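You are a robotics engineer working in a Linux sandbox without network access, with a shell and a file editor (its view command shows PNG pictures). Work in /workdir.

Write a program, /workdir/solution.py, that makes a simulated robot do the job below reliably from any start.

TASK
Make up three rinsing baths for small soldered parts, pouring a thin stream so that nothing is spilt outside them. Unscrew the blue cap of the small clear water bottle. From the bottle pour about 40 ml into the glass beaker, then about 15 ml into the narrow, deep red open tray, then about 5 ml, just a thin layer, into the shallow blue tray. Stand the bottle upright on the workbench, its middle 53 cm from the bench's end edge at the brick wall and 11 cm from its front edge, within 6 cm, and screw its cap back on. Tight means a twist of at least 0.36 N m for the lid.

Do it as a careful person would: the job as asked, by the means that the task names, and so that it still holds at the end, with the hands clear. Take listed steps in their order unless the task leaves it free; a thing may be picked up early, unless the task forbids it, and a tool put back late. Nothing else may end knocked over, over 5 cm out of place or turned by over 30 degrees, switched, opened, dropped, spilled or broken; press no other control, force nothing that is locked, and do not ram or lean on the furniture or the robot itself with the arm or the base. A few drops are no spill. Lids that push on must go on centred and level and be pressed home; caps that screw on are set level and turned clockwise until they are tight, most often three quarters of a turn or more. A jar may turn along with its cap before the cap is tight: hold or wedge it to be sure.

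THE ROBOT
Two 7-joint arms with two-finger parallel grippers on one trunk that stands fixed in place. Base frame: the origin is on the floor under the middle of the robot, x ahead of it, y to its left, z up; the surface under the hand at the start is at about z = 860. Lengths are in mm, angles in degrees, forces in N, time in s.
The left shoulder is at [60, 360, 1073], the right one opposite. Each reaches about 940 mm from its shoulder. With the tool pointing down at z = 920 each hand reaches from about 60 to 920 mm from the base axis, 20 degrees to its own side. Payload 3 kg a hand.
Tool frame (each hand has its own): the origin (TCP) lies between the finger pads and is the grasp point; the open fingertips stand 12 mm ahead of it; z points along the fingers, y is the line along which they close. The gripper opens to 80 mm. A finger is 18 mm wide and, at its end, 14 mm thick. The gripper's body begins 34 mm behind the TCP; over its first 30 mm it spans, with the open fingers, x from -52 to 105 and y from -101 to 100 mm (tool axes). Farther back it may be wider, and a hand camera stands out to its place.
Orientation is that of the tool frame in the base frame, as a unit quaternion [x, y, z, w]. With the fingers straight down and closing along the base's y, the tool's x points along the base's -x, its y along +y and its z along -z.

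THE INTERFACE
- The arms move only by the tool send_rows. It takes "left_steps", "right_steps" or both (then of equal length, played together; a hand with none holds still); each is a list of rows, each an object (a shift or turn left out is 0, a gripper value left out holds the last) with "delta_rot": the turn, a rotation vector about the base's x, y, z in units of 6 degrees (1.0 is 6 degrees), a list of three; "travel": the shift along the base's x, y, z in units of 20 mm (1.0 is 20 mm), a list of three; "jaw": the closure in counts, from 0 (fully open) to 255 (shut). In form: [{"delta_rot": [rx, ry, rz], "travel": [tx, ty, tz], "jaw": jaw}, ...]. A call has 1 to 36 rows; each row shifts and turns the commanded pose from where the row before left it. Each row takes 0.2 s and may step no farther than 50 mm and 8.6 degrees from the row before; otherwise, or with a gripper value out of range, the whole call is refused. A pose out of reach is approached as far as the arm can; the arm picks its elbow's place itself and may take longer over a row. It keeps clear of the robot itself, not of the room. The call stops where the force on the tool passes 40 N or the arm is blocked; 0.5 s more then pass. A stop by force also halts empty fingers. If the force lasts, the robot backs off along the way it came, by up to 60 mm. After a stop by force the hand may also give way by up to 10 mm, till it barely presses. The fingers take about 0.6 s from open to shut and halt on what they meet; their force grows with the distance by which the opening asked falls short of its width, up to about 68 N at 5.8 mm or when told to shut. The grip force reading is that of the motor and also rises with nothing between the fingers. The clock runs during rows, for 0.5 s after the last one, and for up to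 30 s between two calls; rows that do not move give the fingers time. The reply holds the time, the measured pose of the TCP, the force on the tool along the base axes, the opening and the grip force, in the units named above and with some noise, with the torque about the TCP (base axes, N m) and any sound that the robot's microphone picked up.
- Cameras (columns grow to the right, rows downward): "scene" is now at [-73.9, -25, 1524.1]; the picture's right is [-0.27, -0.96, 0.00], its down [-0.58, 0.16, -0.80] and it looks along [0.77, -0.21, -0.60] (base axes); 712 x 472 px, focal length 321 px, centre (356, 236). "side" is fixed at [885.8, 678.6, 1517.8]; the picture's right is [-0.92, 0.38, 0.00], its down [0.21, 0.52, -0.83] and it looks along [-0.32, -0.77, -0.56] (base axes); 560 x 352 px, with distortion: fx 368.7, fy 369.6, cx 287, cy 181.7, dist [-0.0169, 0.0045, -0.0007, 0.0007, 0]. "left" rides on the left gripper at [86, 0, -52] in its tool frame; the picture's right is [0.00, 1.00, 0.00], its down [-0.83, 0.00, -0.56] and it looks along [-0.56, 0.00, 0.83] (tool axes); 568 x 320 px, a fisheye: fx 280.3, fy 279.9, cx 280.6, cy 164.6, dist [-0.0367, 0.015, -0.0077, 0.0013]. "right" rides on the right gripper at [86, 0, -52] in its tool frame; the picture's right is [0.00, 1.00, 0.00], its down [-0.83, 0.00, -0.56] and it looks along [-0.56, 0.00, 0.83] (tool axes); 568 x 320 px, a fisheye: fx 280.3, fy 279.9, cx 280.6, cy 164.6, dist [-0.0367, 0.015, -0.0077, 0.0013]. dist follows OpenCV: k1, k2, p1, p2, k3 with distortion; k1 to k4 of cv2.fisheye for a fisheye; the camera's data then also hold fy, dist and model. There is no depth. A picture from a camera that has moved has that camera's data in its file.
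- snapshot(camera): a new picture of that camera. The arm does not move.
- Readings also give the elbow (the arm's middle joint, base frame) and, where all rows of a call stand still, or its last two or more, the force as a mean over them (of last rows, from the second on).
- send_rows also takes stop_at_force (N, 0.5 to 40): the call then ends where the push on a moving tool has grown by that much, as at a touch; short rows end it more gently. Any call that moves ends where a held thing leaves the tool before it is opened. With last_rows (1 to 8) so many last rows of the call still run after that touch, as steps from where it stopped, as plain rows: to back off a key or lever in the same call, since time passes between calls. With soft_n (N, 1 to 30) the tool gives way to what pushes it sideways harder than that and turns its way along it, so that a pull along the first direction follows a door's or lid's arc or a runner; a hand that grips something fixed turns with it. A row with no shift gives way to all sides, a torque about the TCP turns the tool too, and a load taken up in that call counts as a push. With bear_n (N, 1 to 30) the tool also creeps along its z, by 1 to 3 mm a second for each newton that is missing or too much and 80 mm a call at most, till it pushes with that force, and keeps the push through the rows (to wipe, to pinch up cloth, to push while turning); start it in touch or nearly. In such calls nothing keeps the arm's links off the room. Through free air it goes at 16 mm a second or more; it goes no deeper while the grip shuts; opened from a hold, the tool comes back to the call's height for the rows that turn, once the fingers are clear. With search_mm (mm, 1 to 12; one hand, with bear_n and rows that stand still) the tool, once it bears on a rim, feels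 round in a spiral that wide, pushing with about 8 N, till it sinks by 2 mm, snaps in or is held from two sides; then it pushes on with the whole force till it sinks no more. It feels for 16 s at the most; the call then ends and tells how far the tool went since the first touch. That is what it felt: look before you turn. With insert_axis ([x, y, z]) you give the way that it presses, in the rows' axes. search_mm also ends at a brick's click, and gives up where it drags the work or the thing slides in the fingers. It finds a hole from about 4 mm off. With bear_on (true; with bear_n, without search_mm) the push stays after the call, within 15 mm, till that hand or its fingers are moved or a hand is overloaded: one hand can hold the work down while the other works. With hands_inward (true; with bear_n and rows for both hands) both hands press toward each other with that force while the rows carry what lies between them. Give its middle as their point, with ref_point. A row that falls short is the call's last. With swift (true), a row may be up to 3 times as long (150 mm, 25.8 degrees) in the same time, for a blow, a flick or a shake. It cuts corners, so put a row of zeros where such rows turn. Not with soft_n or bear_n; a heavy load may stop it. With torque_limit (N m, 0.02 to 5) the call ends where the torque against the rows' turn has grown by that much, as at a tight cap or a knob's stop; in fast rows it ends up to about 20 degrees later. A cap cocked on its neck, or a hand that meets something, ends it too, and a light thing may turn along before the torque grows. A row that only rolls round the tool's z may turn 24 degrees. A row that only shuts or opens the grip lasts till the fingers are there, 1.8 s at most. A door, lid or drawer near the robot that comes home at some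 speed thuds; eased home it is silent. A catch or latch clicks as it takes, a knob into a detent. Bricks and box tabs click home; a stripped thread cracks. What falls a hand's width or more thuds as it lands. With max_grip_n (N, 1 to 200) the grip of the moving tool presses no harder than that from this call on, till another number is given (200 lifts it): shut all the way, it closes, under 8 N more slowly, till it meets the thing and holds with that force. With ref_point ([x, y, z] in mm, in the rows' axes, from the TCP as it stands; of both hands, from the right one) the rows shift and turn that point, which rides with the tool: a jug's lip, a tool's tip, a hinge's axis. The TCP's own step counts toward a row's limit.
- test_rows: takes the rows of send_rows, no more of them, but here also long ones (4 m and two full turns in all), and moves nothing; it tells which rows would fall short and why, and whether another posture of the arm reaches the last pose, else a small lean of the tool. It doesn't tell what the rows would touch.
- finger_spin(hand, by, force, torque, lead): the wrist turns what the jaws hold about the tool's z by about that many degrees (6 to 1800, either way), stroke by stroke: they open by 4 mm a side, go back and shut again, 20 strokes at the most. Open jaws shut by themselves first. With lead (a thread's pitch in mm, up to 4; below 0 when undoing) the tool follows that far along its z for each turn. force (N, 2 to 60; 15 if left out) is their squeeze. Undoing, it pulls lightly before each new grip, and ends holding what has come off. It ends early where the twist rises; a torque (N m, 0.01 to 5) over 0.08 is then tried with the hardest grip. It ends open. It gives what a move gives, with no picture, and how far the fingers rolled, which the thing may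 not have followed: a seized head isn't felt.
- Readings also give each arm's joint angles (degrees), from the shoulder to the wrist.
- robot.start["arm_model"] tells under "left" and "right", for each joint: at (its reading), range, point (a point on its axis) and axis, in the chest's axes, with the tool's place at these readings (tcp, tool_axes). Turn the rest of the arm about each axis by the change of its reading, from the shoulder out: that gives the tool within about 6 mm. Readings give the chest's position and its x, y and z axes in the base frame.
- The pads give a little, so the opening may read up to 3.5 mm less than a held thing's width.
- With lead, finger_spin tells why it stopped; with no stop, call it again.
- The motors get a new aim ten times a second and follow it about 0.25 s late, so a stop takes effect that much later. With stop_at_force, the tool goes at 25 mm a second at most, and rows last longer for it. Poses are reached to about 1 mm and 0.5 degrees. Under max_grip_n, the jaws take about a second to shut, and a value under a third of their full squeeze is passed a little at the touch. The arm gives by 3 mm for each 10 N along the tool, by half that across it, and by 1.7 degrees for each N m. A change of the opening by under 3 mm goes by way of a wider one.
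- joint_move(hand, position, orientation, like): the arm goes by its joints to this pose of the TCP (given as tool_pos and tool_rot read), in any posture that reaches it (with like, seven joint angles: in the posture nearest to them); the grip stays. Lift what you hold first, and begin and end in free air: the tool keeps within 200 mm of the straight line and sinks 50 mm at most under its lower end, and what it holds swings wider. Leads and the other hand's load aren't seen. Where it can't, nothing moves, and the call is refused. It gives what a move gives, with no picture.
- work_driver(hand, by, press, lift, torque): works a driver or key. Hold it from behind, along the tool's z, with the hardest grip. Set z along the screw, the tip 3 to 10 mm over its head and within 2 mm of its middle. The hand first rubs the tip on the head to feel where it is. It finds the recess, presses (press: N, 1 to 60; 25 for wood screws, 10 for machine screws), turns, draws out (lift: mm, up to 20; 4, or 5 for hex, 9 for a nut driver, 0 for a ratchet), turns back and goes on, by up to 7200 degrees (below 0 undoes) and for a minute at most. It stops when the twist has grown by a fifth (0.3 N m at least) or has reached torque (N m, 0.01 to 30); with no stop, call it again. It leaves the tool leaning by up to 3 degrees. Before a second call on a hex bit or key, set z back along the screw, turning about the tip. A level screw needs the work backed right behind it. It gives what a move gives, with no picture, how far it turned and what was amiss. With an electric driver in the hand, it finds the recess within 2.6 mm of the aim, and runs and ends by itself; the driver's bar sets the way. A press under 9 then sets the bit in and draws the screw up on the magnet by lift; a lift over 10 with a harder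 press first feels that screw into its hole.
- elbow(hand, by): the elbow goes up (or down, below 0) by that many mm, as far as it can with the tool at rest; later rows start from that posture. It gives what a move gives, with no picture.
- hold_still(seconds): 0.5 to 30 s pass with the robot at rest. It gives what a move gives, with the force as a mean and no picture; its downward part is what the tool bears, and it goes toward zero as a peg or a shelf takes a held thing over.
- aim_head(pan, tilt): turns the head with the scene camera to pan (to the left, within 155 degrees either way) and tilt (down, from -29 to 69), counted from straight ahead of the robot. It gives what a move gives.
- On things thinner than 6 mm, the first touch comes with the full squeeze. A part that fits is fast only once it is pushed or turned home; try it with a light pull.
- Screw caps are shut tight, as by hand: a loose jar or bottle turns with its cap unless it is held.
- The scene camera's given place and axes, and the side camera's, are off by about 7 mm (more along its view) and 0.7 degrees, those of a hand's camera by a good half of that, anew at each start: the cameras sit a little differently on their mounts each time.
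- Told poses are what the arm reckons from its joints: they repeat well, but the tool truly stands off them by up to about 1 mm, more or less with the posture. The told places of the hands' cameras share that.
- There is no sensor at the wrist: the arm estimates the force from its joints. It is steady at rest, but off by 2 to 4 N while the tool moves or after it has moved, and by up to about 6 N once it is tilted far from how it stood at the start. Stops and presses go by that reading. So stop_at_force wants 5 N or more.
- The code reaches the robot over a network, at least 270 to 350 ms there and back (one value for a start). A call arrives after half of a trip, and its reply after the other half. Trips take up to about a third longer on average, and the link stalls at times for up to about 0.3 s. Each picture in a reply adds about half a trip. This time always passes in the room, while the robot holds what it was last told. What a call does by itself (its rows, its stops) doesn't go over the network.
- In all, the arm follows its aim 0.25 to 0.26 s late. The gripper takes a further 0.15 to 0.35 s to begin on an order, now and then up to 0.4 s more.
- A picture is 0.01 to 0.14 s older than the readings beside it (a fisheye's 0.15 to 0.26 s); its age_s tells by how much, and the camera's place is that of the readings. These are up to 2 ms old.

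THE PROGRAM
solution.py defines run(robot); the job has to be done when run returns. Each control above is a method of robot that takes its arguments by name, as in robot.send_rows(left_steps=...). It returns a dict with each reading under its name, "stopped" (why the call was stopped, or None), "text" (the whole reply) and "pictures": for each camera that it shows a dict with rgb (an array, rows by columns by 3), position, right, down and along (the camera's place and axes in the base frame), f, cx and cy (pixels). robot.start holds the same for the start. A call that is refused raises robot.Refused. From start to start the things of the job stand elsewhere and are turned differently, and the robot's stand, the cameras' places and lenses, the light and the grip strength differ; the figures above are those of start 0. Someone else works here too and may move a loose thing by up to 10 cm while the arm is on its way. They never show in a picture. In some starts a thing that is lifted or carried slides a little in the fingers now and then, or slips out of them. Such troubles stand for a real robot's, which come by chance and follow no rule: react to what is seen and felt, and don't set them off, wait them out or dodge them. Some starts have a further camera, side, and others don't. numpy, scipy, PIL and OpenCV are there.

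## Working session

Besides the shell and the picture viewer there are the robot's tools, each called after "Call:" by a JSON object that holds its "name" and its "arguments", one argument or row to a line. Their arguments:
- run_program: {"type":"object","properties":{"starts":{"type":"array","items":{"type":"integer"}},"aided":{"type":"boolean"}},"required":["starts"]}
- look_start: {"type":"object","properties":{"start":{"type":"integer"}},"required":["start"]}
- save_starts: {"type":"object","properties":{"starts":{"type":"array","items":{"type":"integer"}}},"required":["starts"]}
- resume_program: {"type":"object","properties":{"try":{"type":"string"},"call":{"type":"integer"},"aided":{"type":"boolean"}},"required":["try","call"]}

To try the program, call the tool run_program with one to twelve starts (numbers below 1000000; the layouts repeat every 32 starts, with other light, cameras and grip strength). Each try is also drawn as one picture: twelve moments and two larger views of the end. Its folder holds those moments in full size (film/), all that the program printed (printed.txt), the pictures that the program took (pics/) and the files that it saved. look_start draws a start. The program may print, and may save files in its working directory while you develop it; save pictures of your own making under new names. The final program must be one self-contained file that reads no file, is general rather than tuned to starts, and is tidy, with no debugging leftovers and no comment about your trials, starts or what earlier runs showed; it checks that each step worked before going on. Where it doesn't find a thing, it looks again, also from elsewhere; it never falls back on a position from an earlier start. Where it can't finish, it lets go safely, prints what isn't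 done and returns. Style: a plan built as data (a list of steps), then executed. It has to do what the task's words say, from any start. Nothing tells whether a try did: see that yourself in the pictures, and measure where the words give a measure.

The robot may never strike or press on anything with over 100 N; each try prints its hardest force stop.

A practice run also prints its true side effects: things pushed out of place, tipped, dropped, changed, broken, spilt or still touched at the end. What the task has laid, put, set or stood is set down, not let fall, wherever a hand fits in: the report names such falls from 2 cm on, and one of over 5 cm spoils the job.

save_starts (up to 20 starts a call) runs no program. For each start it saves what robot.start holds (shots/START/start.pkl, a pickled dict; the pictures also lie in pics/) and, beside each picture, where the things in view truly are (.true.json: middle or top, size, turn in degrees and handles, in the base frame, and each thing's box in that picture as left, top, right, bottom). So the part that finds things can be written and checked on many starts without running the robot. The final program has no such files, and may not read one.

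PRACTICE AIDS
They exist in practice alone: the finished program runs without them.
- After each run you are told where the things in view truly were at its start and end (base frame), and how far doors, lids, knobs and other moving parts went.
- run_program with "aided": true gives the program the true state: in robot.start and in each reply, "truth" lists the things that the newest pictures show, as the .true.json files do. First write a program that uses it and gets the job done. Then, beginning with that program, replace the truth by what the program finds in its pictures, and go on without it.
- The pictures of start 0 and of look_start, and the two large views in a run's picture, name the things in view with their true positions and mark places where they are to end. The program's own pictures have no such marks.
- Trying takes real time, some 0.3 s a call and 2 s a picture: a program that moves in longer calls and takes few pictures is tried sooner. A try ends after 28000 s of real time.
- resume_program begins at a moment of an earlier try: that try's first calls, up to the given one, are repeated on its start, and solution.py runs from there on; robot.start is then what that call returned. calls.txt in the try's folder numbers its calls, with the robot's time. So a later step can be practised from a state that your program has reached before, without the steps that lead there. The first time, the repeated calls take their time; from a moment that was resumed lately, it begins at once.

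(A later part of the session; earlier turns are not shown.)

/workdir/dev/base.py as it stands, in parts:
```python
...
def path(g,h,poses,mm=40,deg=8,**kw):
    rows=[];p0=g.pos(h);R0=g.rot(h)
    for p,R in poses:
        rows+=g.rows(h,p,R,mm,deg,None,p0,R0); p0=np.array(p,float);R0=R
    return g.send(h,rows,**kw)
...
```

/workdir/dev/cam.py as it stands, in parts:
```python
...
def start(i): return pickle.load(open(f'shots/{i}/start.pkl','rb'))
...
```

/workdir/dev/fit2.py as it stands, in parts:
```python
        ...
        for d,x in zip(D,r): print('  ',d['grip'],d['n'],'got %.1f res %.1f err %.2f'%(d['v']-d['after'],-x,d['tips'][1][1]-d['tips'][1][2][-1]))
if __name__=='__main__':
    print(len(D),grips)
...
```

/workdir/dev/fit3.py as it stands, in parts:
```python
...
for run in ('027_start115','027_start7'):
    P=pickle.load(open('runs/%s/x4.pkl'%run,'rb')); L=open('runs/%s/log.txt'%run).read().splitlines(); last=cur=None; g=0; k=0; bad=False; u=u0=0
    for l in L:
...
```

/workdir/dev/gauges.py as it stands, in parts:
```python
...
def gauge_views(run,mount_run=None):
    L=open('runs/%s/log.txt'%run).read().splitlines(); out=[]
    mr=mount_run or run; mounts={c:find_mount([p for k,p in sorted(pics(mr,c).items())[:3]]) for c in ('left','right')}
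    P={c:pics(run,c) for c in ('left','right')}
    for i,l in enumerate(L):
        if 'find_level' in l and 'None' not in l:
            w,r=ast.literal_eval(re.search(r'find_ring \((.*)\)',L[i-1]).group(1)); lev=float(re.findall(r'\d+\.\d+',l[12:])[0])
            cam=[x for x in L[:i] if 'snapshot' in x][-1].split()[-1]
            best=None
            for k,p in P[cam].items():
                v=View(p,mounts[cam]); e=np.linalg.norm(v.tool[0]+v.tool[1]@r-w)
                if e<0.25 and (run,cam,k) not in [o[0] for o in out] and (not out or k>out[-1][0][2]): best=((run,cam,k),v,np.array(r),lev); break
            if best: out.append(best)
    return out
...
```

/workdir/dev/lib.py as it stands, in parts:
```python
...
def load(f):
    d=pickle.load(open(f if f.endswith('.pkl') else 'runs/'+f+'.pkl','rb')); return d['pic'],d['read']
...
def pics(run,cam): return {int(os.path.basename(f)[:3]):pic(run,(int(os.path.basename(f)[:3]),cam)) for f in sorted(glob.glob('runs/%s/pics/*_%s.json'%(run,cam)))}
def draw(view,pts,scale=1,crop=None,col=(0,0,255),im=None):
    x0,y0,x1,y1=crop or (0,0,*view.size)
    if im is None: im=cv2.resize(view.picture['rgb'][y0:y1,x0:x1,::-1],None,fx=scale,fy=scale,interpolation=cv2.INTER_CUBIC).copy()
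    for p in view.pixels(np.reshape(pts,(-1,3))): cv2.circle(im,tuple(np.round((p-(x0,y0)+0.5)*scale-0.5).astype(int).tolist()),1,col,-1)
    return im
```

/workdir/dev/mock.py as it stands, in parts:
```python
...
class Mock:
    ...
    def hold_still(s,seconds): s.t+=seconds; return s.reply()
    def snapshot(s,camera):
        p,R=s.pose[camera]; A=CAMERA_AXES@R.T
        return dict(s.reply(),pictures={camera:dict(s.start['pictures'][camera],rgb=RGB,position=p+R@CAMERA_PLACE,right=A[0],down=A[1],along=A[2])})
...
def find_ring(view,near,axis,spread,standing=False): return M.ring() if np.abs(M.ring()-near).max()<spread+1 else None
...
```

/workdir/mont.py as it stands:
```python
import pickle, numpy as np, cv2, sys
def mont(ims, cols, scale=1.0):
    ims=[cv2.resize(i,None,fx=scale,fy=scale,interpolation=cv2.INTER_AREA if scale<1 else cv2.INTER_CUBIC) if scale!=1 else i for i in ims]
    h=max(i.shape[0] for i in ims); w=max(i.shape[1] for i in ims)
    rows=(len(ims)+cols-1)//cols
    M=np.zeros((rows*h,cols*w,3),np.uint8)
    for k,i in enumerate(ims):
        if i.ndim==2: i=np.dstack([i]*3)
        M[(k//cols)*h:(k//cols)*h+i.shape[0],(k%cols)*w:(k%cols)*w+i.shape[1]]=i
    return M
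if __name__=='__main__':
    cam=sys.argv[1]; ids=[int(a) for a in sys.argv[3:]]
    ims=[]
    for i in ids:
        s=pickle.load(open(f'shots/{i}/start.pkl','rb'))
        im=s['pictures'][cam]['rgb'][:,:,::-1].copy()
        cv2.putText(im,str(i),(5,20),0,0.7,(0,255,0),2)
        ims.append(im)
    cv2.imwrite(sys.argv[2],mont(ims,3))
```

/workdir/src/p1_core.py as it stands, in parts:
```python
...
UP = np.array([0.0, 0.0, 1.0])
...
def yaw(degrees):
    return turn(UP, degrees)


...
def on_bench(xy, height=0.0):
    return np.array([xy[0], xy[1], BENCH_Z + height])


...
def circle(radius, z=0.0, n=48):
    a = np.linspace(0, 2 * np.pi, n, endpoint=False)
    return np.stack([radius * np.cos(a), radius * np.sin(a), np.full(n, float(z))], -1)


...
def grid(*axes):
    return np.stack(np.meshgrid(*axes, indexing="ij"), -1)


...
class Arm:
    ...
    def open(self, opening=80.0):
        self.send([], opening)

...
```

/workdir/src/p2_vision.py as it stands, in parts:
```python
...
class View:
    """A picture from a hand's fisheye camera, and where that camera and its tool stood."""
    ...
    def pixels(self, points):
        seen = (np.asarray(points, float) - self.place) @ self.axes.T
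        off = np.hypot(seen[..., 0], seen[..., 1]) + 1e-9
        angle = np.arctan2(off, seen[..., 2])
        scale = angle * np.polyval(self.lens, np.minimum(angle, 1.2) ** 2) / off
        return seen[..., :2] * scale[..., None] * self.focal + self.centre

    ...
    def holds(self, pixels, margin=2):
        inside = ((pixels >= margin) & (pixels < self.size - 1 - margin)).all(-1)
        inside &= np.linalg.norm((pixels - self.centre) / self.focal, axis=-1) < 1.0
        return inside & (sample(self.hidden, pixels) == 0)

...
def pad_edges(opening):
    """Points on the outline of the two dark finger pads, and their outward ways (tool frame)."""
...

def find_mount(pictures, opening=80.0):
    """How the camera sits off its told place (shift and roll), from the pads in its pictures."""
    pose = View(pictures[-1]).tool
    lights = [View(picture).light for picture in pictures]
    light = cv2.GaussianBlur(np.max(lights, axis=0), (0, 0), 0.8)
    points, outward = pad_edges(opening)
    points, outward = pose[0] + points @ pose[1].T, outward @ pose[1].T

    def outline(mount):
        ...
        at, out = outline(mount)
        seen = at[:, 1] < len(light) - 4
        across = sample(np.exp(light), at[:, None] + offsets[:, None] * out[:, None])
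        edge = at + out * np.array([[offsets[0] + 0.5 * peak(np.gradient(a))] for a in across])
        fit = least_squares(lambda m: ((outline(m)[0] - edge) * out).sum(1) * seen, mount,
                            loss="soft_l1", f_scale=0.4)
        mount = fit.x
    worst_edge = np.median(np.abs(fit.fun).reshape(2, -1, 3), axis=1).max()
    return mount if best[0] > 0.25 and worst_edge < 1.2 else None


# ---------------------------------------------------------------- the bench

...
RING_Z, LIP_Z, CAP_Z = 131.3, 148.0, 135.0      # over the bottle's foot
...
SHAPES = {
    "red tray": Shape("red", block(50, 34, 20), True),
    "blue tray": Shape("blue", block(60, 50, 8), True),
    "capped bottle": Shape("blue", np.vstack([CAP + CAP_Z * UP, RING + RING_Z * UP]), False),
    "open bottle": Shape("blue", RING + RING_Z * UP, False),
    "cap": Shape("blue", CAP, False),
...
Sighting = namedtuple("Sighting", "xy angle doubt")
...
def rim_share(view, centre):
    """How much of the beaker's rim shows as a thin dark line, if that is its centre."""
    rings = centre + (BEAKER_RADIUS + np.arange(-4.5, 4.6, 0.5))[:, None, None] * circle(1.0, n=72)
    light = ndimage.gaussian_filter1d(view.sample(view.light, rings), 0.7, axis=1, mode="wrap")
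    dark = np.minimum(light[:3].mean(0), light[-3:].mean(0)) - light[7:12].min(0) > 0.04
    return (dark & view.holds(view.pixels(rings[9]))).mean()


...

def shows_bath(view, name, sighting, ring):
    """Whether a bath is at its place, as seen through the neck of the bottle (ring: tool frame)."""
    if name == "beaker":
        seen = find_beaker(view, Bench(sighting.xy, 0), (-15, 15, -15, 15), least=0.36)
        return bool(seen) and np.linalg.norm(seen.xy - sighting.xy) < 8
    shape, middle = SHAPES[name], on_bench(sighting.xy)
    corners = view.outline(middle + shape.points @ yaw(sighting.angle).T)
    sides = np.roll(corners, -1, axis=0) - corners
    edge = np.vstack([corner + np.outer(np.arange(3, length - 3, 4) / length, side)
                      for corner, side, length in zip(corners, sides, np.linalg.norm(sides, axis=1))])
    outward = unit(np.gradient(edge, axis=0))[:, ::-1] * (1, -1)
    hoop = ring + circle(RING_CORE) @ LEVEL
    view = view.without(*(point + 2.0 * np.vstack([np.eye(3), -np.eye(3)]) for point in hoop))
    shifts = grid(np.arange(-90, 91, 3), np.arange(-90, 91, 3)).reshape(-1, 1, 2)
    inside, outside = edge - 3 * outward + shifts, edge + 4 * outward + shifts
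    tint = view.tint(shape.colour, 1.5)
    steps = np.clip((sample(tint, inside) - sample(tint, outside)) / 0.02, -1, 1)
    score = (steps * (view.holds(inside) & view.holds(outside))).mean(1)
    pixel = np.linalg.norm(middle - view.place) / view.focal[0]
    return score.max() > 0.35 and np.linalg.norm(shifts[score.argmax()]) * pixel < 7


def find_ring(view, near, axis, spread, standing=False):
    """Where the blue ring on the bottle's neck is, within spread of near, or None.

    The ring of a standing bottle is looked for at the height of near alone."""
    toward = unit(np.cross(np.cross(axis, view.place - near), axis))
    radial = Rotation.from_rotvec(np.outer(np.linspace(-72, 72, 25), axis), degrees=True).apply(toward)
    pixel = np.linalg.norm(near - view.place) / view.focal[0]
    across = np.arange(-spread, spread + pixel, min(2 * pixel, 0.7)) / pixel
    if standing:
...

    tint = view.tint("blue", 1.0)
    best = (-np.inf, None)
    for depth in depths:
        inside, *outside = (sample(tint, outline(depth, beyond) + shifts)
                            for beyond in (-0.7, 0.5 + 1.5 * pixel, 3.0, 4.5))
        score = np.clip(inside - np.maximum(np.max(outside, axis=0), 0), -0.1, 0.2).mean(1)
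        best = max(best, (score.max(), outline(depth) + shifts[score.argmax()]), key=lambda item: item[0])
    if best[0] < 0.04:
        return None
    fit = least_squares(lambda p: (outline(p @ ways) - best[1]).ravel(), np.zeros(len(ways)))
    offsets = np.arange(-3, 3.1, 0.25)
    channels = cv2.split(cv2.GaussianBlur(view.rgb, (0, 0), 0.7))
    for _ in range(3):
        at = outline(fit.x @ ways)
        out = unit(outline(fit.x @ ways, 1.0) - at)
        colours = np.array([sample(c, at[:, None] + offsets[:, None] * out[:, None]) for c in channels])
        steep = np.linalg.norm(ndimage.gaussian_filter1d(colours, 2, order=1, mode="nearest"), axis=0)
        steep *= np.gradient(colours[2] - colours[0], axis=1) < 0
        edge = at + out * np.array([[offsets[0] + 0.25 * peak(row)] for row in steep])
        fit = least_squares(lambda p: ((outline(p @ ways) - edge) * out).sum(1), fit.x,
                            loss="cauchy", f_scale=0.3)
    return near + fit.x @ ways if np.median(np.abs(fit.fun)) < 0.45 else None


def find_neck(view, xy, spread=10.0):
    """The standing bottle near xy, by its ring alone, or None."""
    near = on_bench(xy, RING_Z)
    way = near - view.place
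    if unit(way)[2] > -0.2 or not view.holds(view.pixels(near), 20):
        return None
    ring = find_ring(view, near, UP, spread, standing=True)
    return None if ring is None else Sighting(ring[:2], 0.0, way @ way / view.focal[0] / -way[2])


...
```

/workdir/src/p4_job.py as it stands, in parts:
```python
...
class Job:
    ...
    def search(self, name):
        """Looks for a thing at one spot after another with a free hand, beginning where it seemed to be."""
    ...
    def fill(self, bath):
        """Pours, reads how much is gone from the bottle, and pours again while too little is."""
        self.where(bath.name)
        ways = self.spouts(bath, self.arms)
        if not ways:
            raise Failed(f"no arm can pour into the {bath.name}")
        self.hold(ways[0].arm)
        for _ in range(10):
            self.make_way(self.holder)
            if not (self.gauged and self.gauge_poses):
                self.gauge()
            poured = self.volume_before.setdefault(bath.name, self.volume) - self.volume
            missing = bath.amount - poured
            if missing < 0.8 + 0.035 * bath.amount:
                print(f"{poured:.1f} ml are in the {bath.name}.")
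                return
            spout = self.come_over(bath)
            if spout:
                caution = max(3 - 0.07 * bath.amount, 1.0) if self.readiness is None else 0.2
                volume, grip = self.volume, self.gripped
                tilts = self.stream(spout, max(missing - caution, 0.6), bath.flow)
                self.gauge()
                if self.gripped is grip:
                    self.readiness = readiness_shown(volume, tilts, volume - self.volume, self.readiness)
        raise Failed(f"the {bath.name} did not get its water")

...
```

```bash
cd /workdir && sed -n 1,60p dev/base.py; python3 - <<'EOF'
exec(open('/workdir/dev/lib.py').read())
s=start(0); m=s['arm_model']['right']
for k,v in m.items(): print(k,np.round(v,3).tolist() if not isinstance(v,(dict,str)) else v)
EOF
```

```text
import math, time, pickle
import numpy as np, cv2
from scipy.spatial.transform import Rotation as Rot

def rv(v): return Rot.from_rotvec(np.asarray(v,float),degrees=True).as_matrix()
def rz(a): return rv([0,0,a])
def ry(a): return rv([0,a,0])
def rx(a): return rv([a,0,0])
def unit(v):
    v=np.asarray(v,float); return v/np.linalg.norm(v)
DOWN=np.array([[-1.,0,0],[0,1,0],[0,0,-1]])
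SIDE=np.array([[0.,0,1],[0,-1,0],[1,0,0]])   # z ahead, x up

class Kin:
    def __init__(s,start,hand):
        m=start['arm_model'][hand]
        C=np.array(start['chest axes'],float).T; c=np.array(start['chest position'],float)
        s.at=np.array(m['at']); s.lo,s.hi=np.array(m['range']).T
        s.pt=np.array(m['point'])@C.T+c; s.ax=np.array([unit(a) for a in m['axis']])@C.T
        s.tcp=C@np.array(m['tcp'])+c
        U,_,V=np.linalg.svd(C@np.array(m['tool_axes']).T); s.R=U@V
    def fk(s,q):
        R=np.eye(3); t=np.zeros(3); P=[];A=[];F=[]
        for i in range(7):
            p=R@s.pt[i]+t; a=R@s.ax[i]; P.append(p);A.append(a)
            Q=cv2.Rodrigues(a*math.radians(q[i]-s.at[i]))[0]
            R=Q@R; t=Q@(t-p)+p; F.append((R,t))
        return R@s.tcp+t,R@s.R,np.array(P),np.array(A)
    def ik(s,p,R,q0,iters=60,margin=3):
        q=np.array(q0,float)
        for _ in range(iters):
            t,Q,P,A=s.fk(q)
            e=np.r_[(p-t)/200,cv2.Rodrigues(R@Q.T)[0].ravel()]
            if np.linalg.norm(e)<1e-3: return q
            J=np.vstack([np.cross(A,t-P).T/200,A.T])
            free=np.ones(7,bool)
            for k in range(3):
                Jf=J*free
                d=np.degrees(Jf.T@np.linalg.solve(Jf@Jf.T+2e-3*np.eye(6),e))
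                bad=((q>=s.hi-margin)&(d>0))|((q<=s.lo+margin)&(d<0))
                if not bad.any(): break
                free&=~bad
            d*=min(1,15/max(1e-9,abs(d).max()))
            q=np.clip(q+d,s.lo+margin,s.hi-margin)
        return None

class Rig:
    def __init__(s,robot):
        s.r=robot; s.last=dict(robot.start); s.n=0
    def take(s,rep):
        s.last.update({k:v for k,v in rep.items()}); return rep
    def pos(s,h): return np.array(s.last[h+'_tool_pos'],float)
    def rot(s,h): return Rot.from_quat(s.last[h+'_tool_rot']).as_matrix()
    def q(s,h): return np.array(s.last[h+'_joint angles'],float)
    def rows(s,h,p,R=None,mm=40,deg=8,jaw=None,p0=None,R0=None):
        p0=s.pos(h) if p0 is None else p0; R0=s.rot(h) if R0 is None else R0
        d=np.asarray(p,float)-p0
        w=np.zeros(3) if R is None else Rot.from_matrix(R@R0.T).as_rotvec(degrees=True)
        n=max(1,math.ceil(max(np.linalg.norm(d)/mm,np.linalg.norm(w)/deg)))
        row={'travel':(d/n/20).tolist(),'delta_rot':(w/n/6).tolist()}
at [16.04, 2.22, 4.96, 95.42, -0.15, 82.3, 21.1]
range [[-164.0, 164.0], [-99.0, 99.0], [-164.0, 164.0], [6.0, 174.0], [-164.0, 164.0], [-33.0, 179.0], [-209.0, 119.0]]
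point [[60.0, -360.0, 0.0], [60.0, -360.0, 0.0], [71.8, -356.6, 315.8], [148.7, -327.1, 312.6], [514.3, -186.8, 343.4], [514.3, -186.8, 343.4], [596.5, -155.1, 236.5]]
axis [[0.0, 0.0, 1.0], [-0.276, 0.961, 0.0], [0.037, 0.011, 0.999], [-0.358, 0.934, 0.003], [0.925, 0.356, -0.133], [-0.359, 0.933, 0.001], [0.001, 0.001, -1.0]]Traceback (most recent call last):
  File "<stdin>", line 3, in <module>
    return _wrapfunc(a, 'round', decimals=decimals, out=out)
    return _wrapit(obj, method, *args, **kwds)
    result = getattr(arr, method)(*args, **kwds)
numpy._core._exceptions._UFuncOutputCastingError: Cannot cast ufunc 'multiply' output from dtype('float64') to dtype('bool') with casting rule 'same_kind'
```

```bash
cd /workdir && cat > dev/t19.py <<'EOF'
exec(open('/workdir/dev/lib.py').read())
run='025_start115'; P=pics(run,'right'); m=find_mount([p for k,p in sorted(P.items())[:3]]); ims=[]
for k,p in P.items():
    v=View(p,m)
    if abs(v.tool[0][2]-965)<3 and abs(v.tool[0][0]-617)<5 and k>60 or k>100 and abs(v.tool[0][2]-1099.5)<3 and len(ims)<3:
        near=on_bench((702,-17.8),RING_Z); c=v.pixels(near).astype(int); print(k,v.tool[0].round(),c,find_ring(v,near,UP,10,True))
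        ims.append((k,v,c))
a=[]
for k,v,c in ims[:4]:
    a.append(np.hstack([v.picture['rgb'][...,::-1],draw(v,on_bench((699,-18),RING_Z)+circle(17,n=12),4,(c[0]-50,c[1]-40,c[0]+50,c[1]+40))]))
cv2.imwrite('v/a.png',np.vstack(a))
EOF
python3 dev/t19.py
```

```text
169 [617.  26. 965.] [279  99] None
171 [ 552.  -97. 1100.] [280 229] [696.6531882  -20.90887089 991.3       ]
173 [ 554. -129. 1099.] [315 233] [696.54699861 -20.9301127  991.3       ]
182 [618.  25. 966.] [280 102] None
191 [618.  25. 965.] [279 101] None
202 [617.  27. 967.] [280 103] None
211 [619.  27. 966.] [281 102] None
225 [618.  25. 965.] [278 101] None
```

View /workdir/v/a.png

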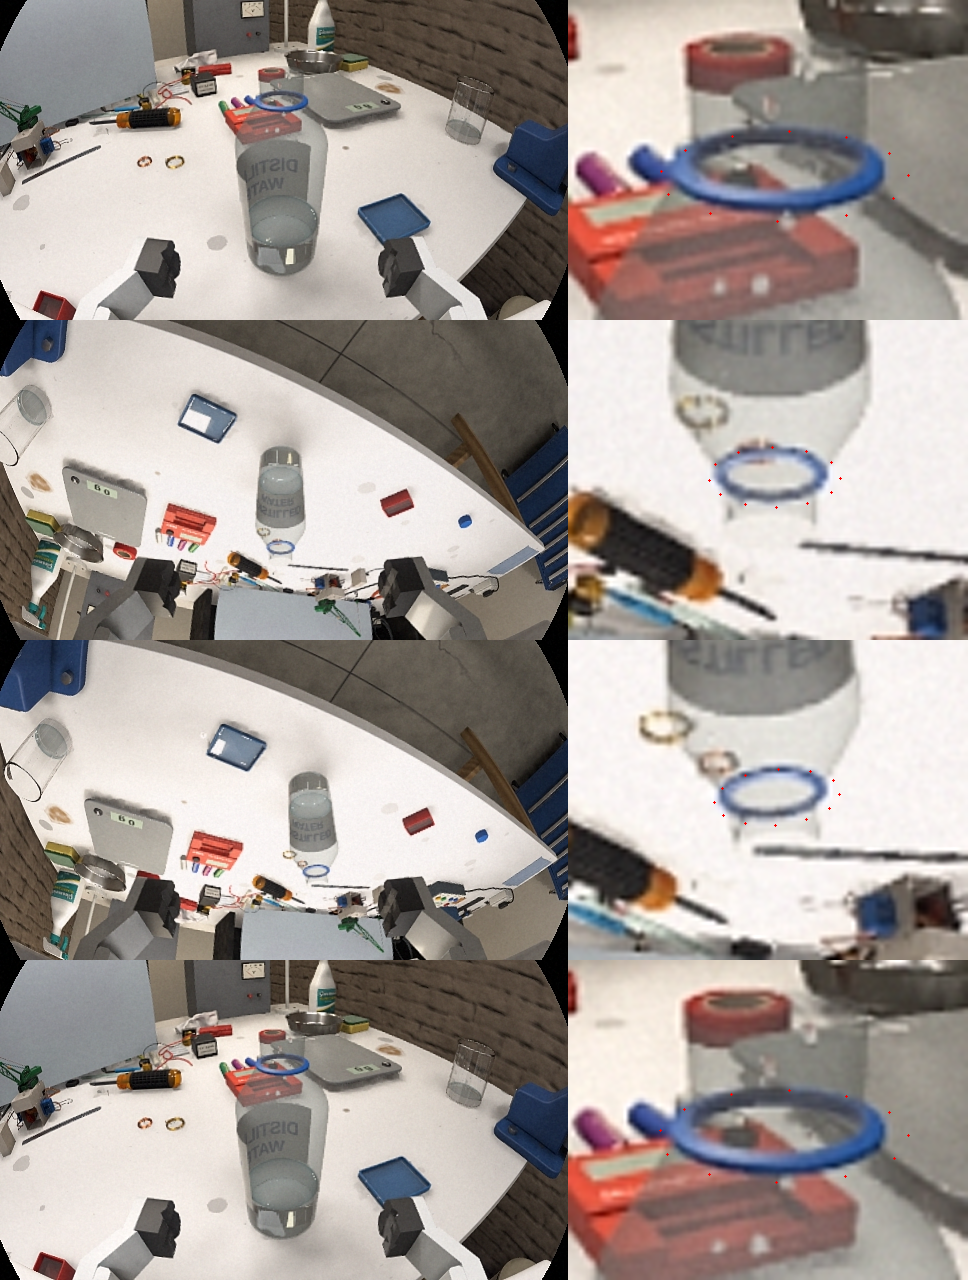

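```bash
cd /workdir && cat > dev/t20.py <<'EOF'
exec(open('/workdir/dev/lib.py').read())
src=open('src/p2_vision.py').read(); f=src[src.index('def find_ring('):src.index('def find_neck(')]
f=f.replace("    if best[0] < 0.04:","    print('score %.3f'%best[0],end=' ')\n    if best[0] < 0.04:").replace("    return near + fit.x @ ways if","    print('res %.2f'%np.median(np.abs(fit.fun)),(near+fit.x@ways).round(1),fit.fun.round(1).tolist())\n    return near + fit.x @ ways if")
exec(f)
run='025_start115'; P=pics(run,'right'); m=find_mount([p for k,p in sorted(P.items())[:3]]); print(m)
for k in (169,182,225):
    v=View(P[k],m); find_ring(v,on_bench((702,-17.8),RING_Z),UP,10,True); find_ring(v,on_bench((702,-17.8),RING_Z),UP,10)
EOF
python3 dev/t20.py; grep -h 'find_neck\|find_ring None' runs/02[4-7]*/log.txt | cut -c1-80
```

```text
[ 0.91647103  2.12225582  3.33990096 -0.30666201]
score 0.187 res 0.86 [701.5 -19.3 991.3] [-0.2, 0.1, -2.1, 0.6, 0.9, 1.0, 1.3, 1.2, 1.5, 1.6, 1.6, 1.6, -1.0, -1.1, -1.3, -0.9, -0.4, -0.3, -0.3, -0.1, -0.1, -0.0, 0.3, 0.4, 0.3]
score 0.187 res 0.51 [713.6 -26.2 985.2] [-1.9, -3.8, -0.6, -0.0, 0.3, 0.8, 0.9, 1.2, 1.6, 1.6, 1.8, 1.8, -0.5, -1.3, -1.0, -0.5, -0.1, -0.1, -0.1, 0.1, 0.0, 0.0, 0.1, 0.2, -0.2]
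score 0.186 res 0.69 [701.4 -19.7 991.3] [-1.1, -0.7, -0.3, 0.0, 0.2, 0.4, 0.7, 0.6, 0.9, 0.6, 0.9, 0.9, -1.5, -1.2, -1.2, -0.8, -0.7, -0.8, -0.5, -0.4, -0.1, -0.1, 0.2, 0.5, 1.2]
score 0.184 res 0.46 [691. -14. 997.] [-1.9, -0.1, 0.0, -0.0, 0.0, -0.1, 0.1, 0.2, 0.1, 0.3, -0.1, 0.2, -2.2, -2.0, -2.0, -1.6, -1.5, -1.3, -1.3, -0.9, -0.5, 0.1, 1.0, 2.2, 2.5]
score 0.187 res 0.72 [701.9 -19.7 991.3] [-0.6, -0.2, 0.0, 0.2, 0.6, 0.7, 1.0, 1.2, 1.5, 1.5, 1.3, 1.3, -1.2, -1.1, -0.7, -0.5, -0.7, -0.5, -0.4, -0.0, 0.2, -0.2, 0.8, 0.8, 1.0]
score 0.186 res 0.25 [696.6 -15.6 993.7] [-0.2, -0.0, 0.0, 0.2, 2.3, 2.4, 2.3, 2.4, 2.3, 2.4, 2.3, 2.2, 2.2, -0.3, -0.3, 0.1, 0.0, -0.2, -0.2, -0.1, 0.1, 0.1, -0.1, 0.3, -0.0]
  19   44.2   find_neck ([661.3, -13.3], 0, 1.1)
  72  165.4   find_neck ([662.2, -14.5], 0, 1.1)
 117  257.4   find_neck ([661.4, -15.6], 0, 1.1)
 164  352.2   find_neck ([691.0, -14.6], 0, 1.1)
 180  379.4   find_neck ([689.2, -15.7], 0, 0.6)
  59  120.8   find_neck ([657.7, 39.3], 0, 1.1)
  94  206.0   find_neck ([657.3, 32.5], 0, 1.1)
 141  309.1   find_neck ([681.1, 35.6], 0, 1.1)
 157  338.4   find_neck ([680.3, 34.1], 0, 0.7)
 178  396.5   find_neck ([681.6, 36.0], 0, 1.1)
 133  274.6   find_ring None
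 153  315.7   find_ring None
 252  517.4   find_neck ([649.4, -19.1], 0, 0.6)
 109  221.4   find_ring None
 109  221.4   find_ring None
 226  439.6   find_neck ([731.6, 30.6], 0, 0.6)
 136  314.0   find_ring None
 136  314.0   find_neck None
 148  341.4   find_ring None
 148  341.4   find_neck None
 156  359.6   find_ring None
 156  359.6   find_neck None
 166  380.1   find_ring None
 166  380.1   find_neck None
 174  398.3   find_ring None
 174  398.3   find_neck None
 187  424.9   find_neck ([701.1, -17.9], 0, 1.5)
 201  452.4   find_neck ([697.4, -17.4], 0, 0.7)
 225  458.8   find_neck ([679.5, 73.6], 0, 0.7)
 162  371.2   find_ring None
```

```bash
cd /workdir && grep -h 'shows_bath' runs/02[4-7]*/log.txt | sort | awk '{print $4}' | uniq -c | sort | uniq -c; grep -n 'shows_bath' runs/025*/log.txt | grep False; cat > dev/t21.py <<'EOF'
exec(open('/workdir/dev/lib.py').read())
a=[]
for run,cam,pos,xy,ang,name in (('025_start101','right',(652,-90,947),(737,-77),-55,'blue tray'),('025_start115','right',None,(754,-397),0,'beaker')):
    P=pics(run,cam); m=find_mount([p for k,p in sorted(P.items())[:3]]); n=0
    for k,p in P.items():
        v=View(p,m); tilt=math.degrees(math.acos(v.tool[1][2,0]))
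        if abs(tilt-65)<2 and np.linalg.norm(v.tool[0][:2]-xy)<130 and n<2:
            pts=on_bench(xy)+(SHAPES[name].points@yaw(ang).T if name!='beaker' else circle(35,95,12)); a.append(draw(v,pts,1.2)); n+=1
cv2.imwrite('v/a.png',np.vstack([np.hstack(a[:2]),np.hstack(a[2:4])]))
EOF
python3 dev/t21.py
```

```text
      4       1 False
      2       1 True
      1       4 True
      1       6 True
      1      18 True
runs/025_start101/log.txt:317: 147  305.9   shows_bath False
runs/025_start101/log.txt:331: 153  315.7   shows_bath False
runs/025_start101/log.txt:344: 159  327.3   shows_bath False
runs/025_start115/log.txt:158:  72  169.7   shows_bath False
```

View /workdir/v/a.png

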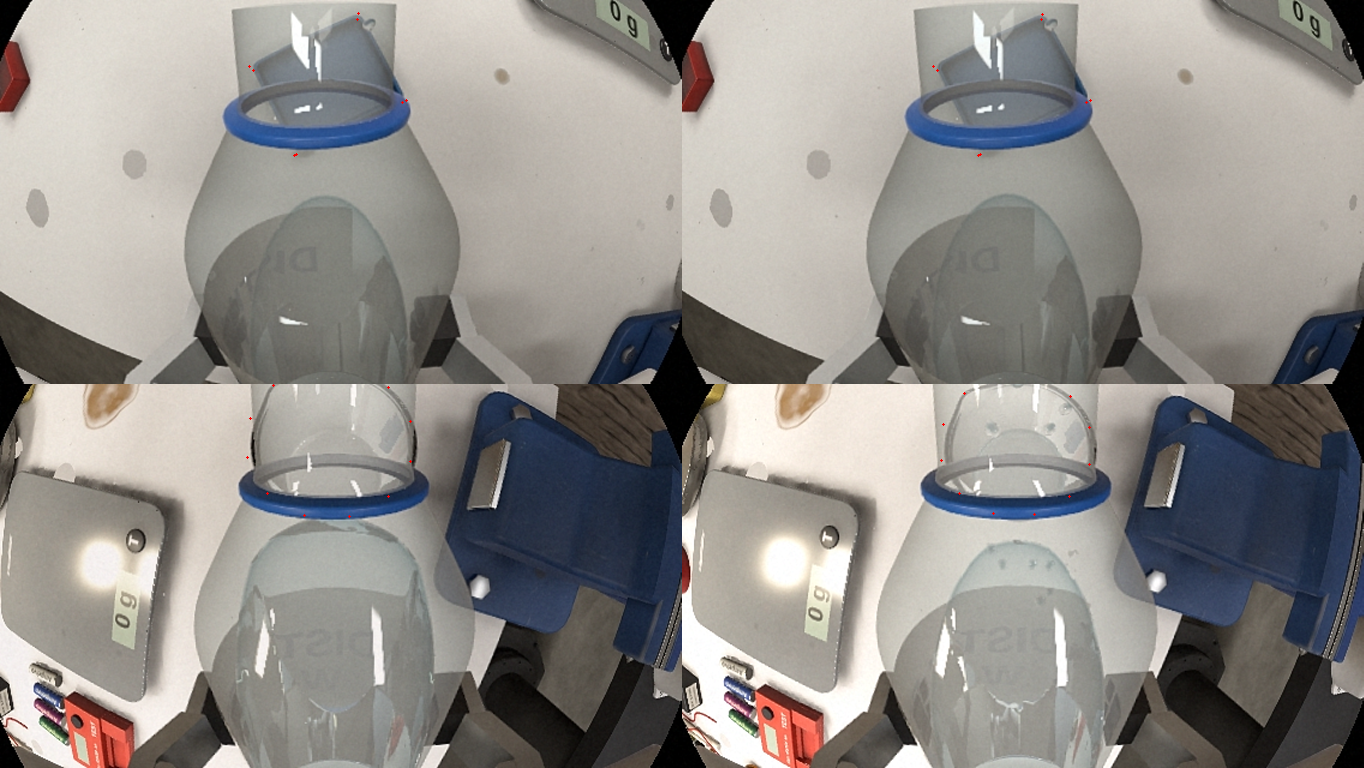

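```bash
cd /workdir && cat > dev/t22.py <<'EOF'
exec(open('/workdir/dev/lib.py').read())
import re,ast
if not os.path.exists('v/sb.pkl'):
    S=[]
    for run in '024_start82 024_start95 025_start96 025_start115 025_start101 025_start108 027_start7'.split():
        L=open('runs/%s/log.txt'%run).read().splitlines(); P={c:pics(run,c) for c in ('left','right')}; M={c:find_mount([p for k,p in sorted(P[c].items())[:3]]) for c in P}; name='beaker'; seen={}; used=set()
        for i,l in enumerate(L):
            if 'STEP' in l and 'pour' in l: name=l.split('into the ')[1]
            m=re.search(r"find_thing \('(.*)', (\(.*\))\)",l)
            if m and ast.literal_eval(m.group(2))[2]<5: seen[m.group(1)]=ast.literal_eval(m.group(2))
            if 'shows_bath' in l:
                w,r=ast.literal_eval(re.search(r'find_ring \((.*)\)',L[i-1]).group(1)); cam=[x for x in L[:i] if 'snapshot' in x][-1].split()[-1]
                for k,p in P[cam].items():
                    v=View(p,M[cam])
                    if np.linalg.norm(v.tool[0]+v.tool[1]@r-w)<0.2 and (cam,k) not in used: used.add((cam,k)); S.append((run,k,p,M[cam],name,seen[name],np.array(r),l.split()[-1])); break
    pickle.dump(S,open('v/sb.pkl','wb'))
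S=pickle.load(open('v/sb.pkl','rb'))
if __name__=='__main__':
    src=open('src/p2_vision.py').read(); f=src[src.index('def shows_bath('):src.index('def find_ring(')]
    f=f.replace("    return score.max() >","    ok=(view.holds(inside)&view.holds(outside)).mean(1); nr=np.linalg.norm(shifts[:,0],axis=1)*pixel<7; print('max %.2f at %.1f near %.2f vis %.2f'%(score.max(),np.linalg.norm(shifts[score.argmax()])*pixel,score[nr].max(),ok[nr][score[nr].argmax()]),end=' ')\n    return score.max() >")
    f=f.replace("        return bool(seen) and","        print(seen and (np.round(seen.xy-sighting.xy,1),round(rim_share(view,on_bench(seen.xy,95)),2)),round(rim_share(view,on_bench(sighting.xy,95)),2),end=' ')\n        return bool(seen) and")
    exec(f)
    for run,k,p,m,name,s,r,was in S:
        print(run,k,name,was,end=' '); print(shows_bath(View(p,m),name,Sighting(np.array(s[0]),s[1],1),r))
EOF
python3 dev/t22.py
```

```text
Traceback (most recent call last):
  File "/workdir/dev/t22.py", line 14, in <module>
    v=View(p,M[cam])
  File "<string>", line 304, in __init__
TypeError: 'NoneType' object is not subscriptable
```

```bash
cd /workdir && grep -c 'find_mount None' runs/02[4-7]*/log.txt; grep 'find_mount' runs/025_start108/log.txt runs/025_start101/log.txt runs/025_start96/log.txt; sed -i "s/M={c:find_mount(\[p for k,p in sorted(P\[c\].items())\[:3\]\]) for c in P}/mm=[ast.literal_eval(l.split('find_mount')[1].strip()) for l in L if 'find_mount' in l and 'None' not in l]; M=dict(zip(('left','right'),mm if len(mm)==2 else [np.zeros(4)]+mm if run=='025_start108' else mm+[np.zeros(4)]))/" dev/t22.py; python3 dev/t22.py
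```

```text
runs/024_start82/log.txt:0
runs/024_start95/log.txt:0
runs/025_start101/log.txt:0
runs/025_start108/log.txt:2
runs/025_start115/log.txt:0
runs/025_start96/log.txt:0
runs/026_start96/log.txt:0
runs/027_start115/log.txt:0
runs/027_start7/log.txt:0
runs/025_start108/log.txt:   4    5.7   find_mount None
runs/025_start108/log.txt:   6    9.2   find_mount None
runs/025_start108/log.txt:   8   12.0   find_mount [7.3, -3.0, 3.1, 0.2]
runs/025_start108/log.txt:  13   21.5   find_mount [0.3, -1.4, 7.3, -0.1]
runs/025_start101/log.txt:   4    5.7   find_mount [0.7, -0.4, 4.3, -0.2]
runs/025_start101/log.txt:   9   15.8   find_mount [3.4, 0.2, 3.6, -0.5]
runs/025_start96/log.txt:   4    5.4   find_mount [-1.2, -0.4, -8.6, -0.1]
runs/025_start96/log.txt:   9   15.2   find_mount [-5.1, 1.1, -6.2, -0.1]
024_start82 74 beaker True (array([-2.,  1.]), np.float64(0.58)) 0.65 True
024_start82 115 beaker True (array([-2.,  1.]), np.float64(0.72)) 0.78 True
024_start82 129 red tray True max 0.88 at 1.8 near 0.88 vis 0.88 True
024_start82 168 blue tray True max 0.54 at 0.0 near 0.54 vis 0.70 True
024_start82 182 blue tray True max 0.57 at 1.9 near 0.57 vis 0.68 True
024_start95 98 beaker True (array([-1.,  2.]), np.float64(0.68)) 0.53 True
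024_start95 140 red tray True max 0.71 at 1.9 near 0.71 vis 0.75 True
024_start95 154 blue tray True max 0.47 at 0.0 near 0.47 vis 0.58 True
025_start96 82 beaker True (array([ 0., -2.]), np.float64(0.49)) 0.54 True
025_start96 98 beaker True (array([-1.,  2.]), np.float64(0.51)) 0.68 True
025_start96 138 red tray True max 0.86 at 1.9 near 0.86 vis 0.90 True
025_start96 152 blue tray True max 0.68 at 1.9 near 0.68 vis 0.81 True
025_start96 189 blue tray True max 0.77 at 0.0 near 0.77 vis 0.85 True
025_start96 205 blue tray True max 0.75 at 0.0 near 0.75 vis 0.86 True
025_start115 78 beaker True (array([-1.,  4.]), np.float64(0.42)) 0.43 True
025_start115 95 beaker False None 0.51 False
025_start115 102 beaker True (array([ 0., -1.]), np.float64(0.4)) 0.47 True
025_start115 116 red tray True max 0.68 at 4.0 near 0.68 vis 0.68 True
025_start115 133 blue tray True max 0.47 at 1.8 near 0.47 vis 0.55 True
025_start115 149 blue tray True max 0.49 at 0.0 near 0.49 vis 0.53 True
025_start101 91 beaker True (array([-1.,  2.]), np.float64(0.53)) 0.42 True
025_start101 107 beaker True (array([-1.,  3.]), np.float64(0.68)) 0.36 True
025_start101 147 red tray True max 0.90 at 1.7 near 0.90 vis 0.91 True
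025_start101 164 red tray True max 0.90 at 1.8 near 0.90 vis 0.90 True
025_start101 180 blue tray False max 0.44 at 9.9 near 0.44 vis 0.66 False
025_start101 187 blue tray False max 0.46 at 8.2 near 0.44 vis 0.63 False
025_start101 193 blue tray False max 0.47 at 11.8 near 0.46 vis 0.60 False
025_start101 244 blue tray True max 0.53 at 2.5 near 0.53 vis 0.66 True
025_start101 259 blue tray True max 0.51 at 1.8 near 0.51 vis 0.65 True
025_start108 101 beaker True (array([-5.,  0.]), np.float64(0.44)) 0.6 True
025_start108 164 red tray True max 0.60 at 1.8 near 0.60 vis 0.86 True
025_start108 205 blue tray True max 0.87 at 0.0 near 0.87 vis 0.88 True
027_start7 62 beaker True (array([-1.,  1.]), np.float64(0.46)) 0.46 True
```

```bash
cd /workdir && cat > dev/t23.py <<'EOF'
exec(open('/workdir/dev/t22.py').read().split("if __name__")[0])
def best(view,xy): return max(rim_share(view,on_bench(xy+d,95)) for d in grid(np.arange(-4,5,2.),np.arange(-4,5,2.)).reshape(-1,2))
for run,k,p,m,name,s,r,was in S:
    if name=='beaker':
        v=View(p,m); xy=np.array(s[0])
        print(run,k,'%.2f'%best(v,xy),[round(float(max(best(v,xy+d) for d in circle(R,n=8)[:,:2])),2) for R in (14,25,50)])
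# pictures of other baths as empty backgrounds
for run,k,p,m,name,s,r,was in S[::2]:
    if name!='beaker':
        v=View(p,m); v0=View(S[0][2],S[0][3]); rel=(on_bench(S[0][5][0],95)-v0.tool[0])@v0.tool[1]; c=v.tool[0]+v.tool[1]@rel
        print(round(float(max(rim_share(v,c+(*d,0)) for d in grid(np.arange(-4,5,2.),np.arange(-4,5,2.)).reshape(-1,2))),2),end=' ')
P=pics('025_start108','left'); ps=[p for k,p in sorted(P.items())[:5]]; ims=[]
src=open('src/p2_vision.py').read(); f=src[src.index('def find_mount('):src.index('# ---------------------------------------------------------------- the bench')]
exec(f.replace("    return mount if best","    print(mount.round(1),round(best[0],2),np.median(np.abs(fit.fun).reshape(2, -1, 3), axis=1).round(1).tolist()); return mount\n    return mount if best"))
for n in (3,4,5):
    m=find_mount(ps[:n]); v=View(ps[n-1],m); pts=v.tool[0]+pad_edges(80)[0]@v.tool[1].T; q=dict(ps[n-1],rgb=np.max([p['rgb'] for p in ps[:n]],0))
    ims.append(draw(View(q,m),pts,2.4,(60,200,510,320)))
cv2.imwrite('v/a.png',np.vstack(ims))
EOF
python3 dev/t23.py
```

```text
024_start82 74 0.65 [0.31, 0.21, 0.26]
024_start82 115 0.78 [0.33, 0.25, 0.24]
024_start95 98 0.69 [0.32, 0.17, 0.31]
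025_start96 82 0.54 [0.39, 0.29, 0.33]
025_start96 98 0.68 [0.4, 0.25, 0.25]
025_start115 78 0.46 [0.32, 0.24, 0.31]
025_start115 95 0.51 [0.29, 0.22, 0.28]
025_start115 102 0.51 [0.36, 0.28, 0.29]
025_start101 91 0.54 [0.32, 0.28, 0.26]
025_start101 107 0.67 [0.4, 0.25, 0.25]
025_start108 101 0.60 [0.25, 0.26, 0.26]
027_start7 62 0.50 [0.39, 0.26, 0.29]
0.33 0.31 0.24 0.21 0.21 0.32 0.29 0.33 0.33 0.32 0.17 [ 9.5 -1.4  1.9 -2.1] 0.38 [[0.5, 1.1, 0.1], [2.1, 0.9, 0.2]]
[ 9.4 -1.4  2.1 -2. ] 0.37 [[0.5, 1.1, 0.1], [3.0, 1.4, 0.1]]
[ 7.3 -3.   3.1  0.2] 0.37 [[0.4, 0.3, 0.0], [0.1, 0.3, 0.1]]
```

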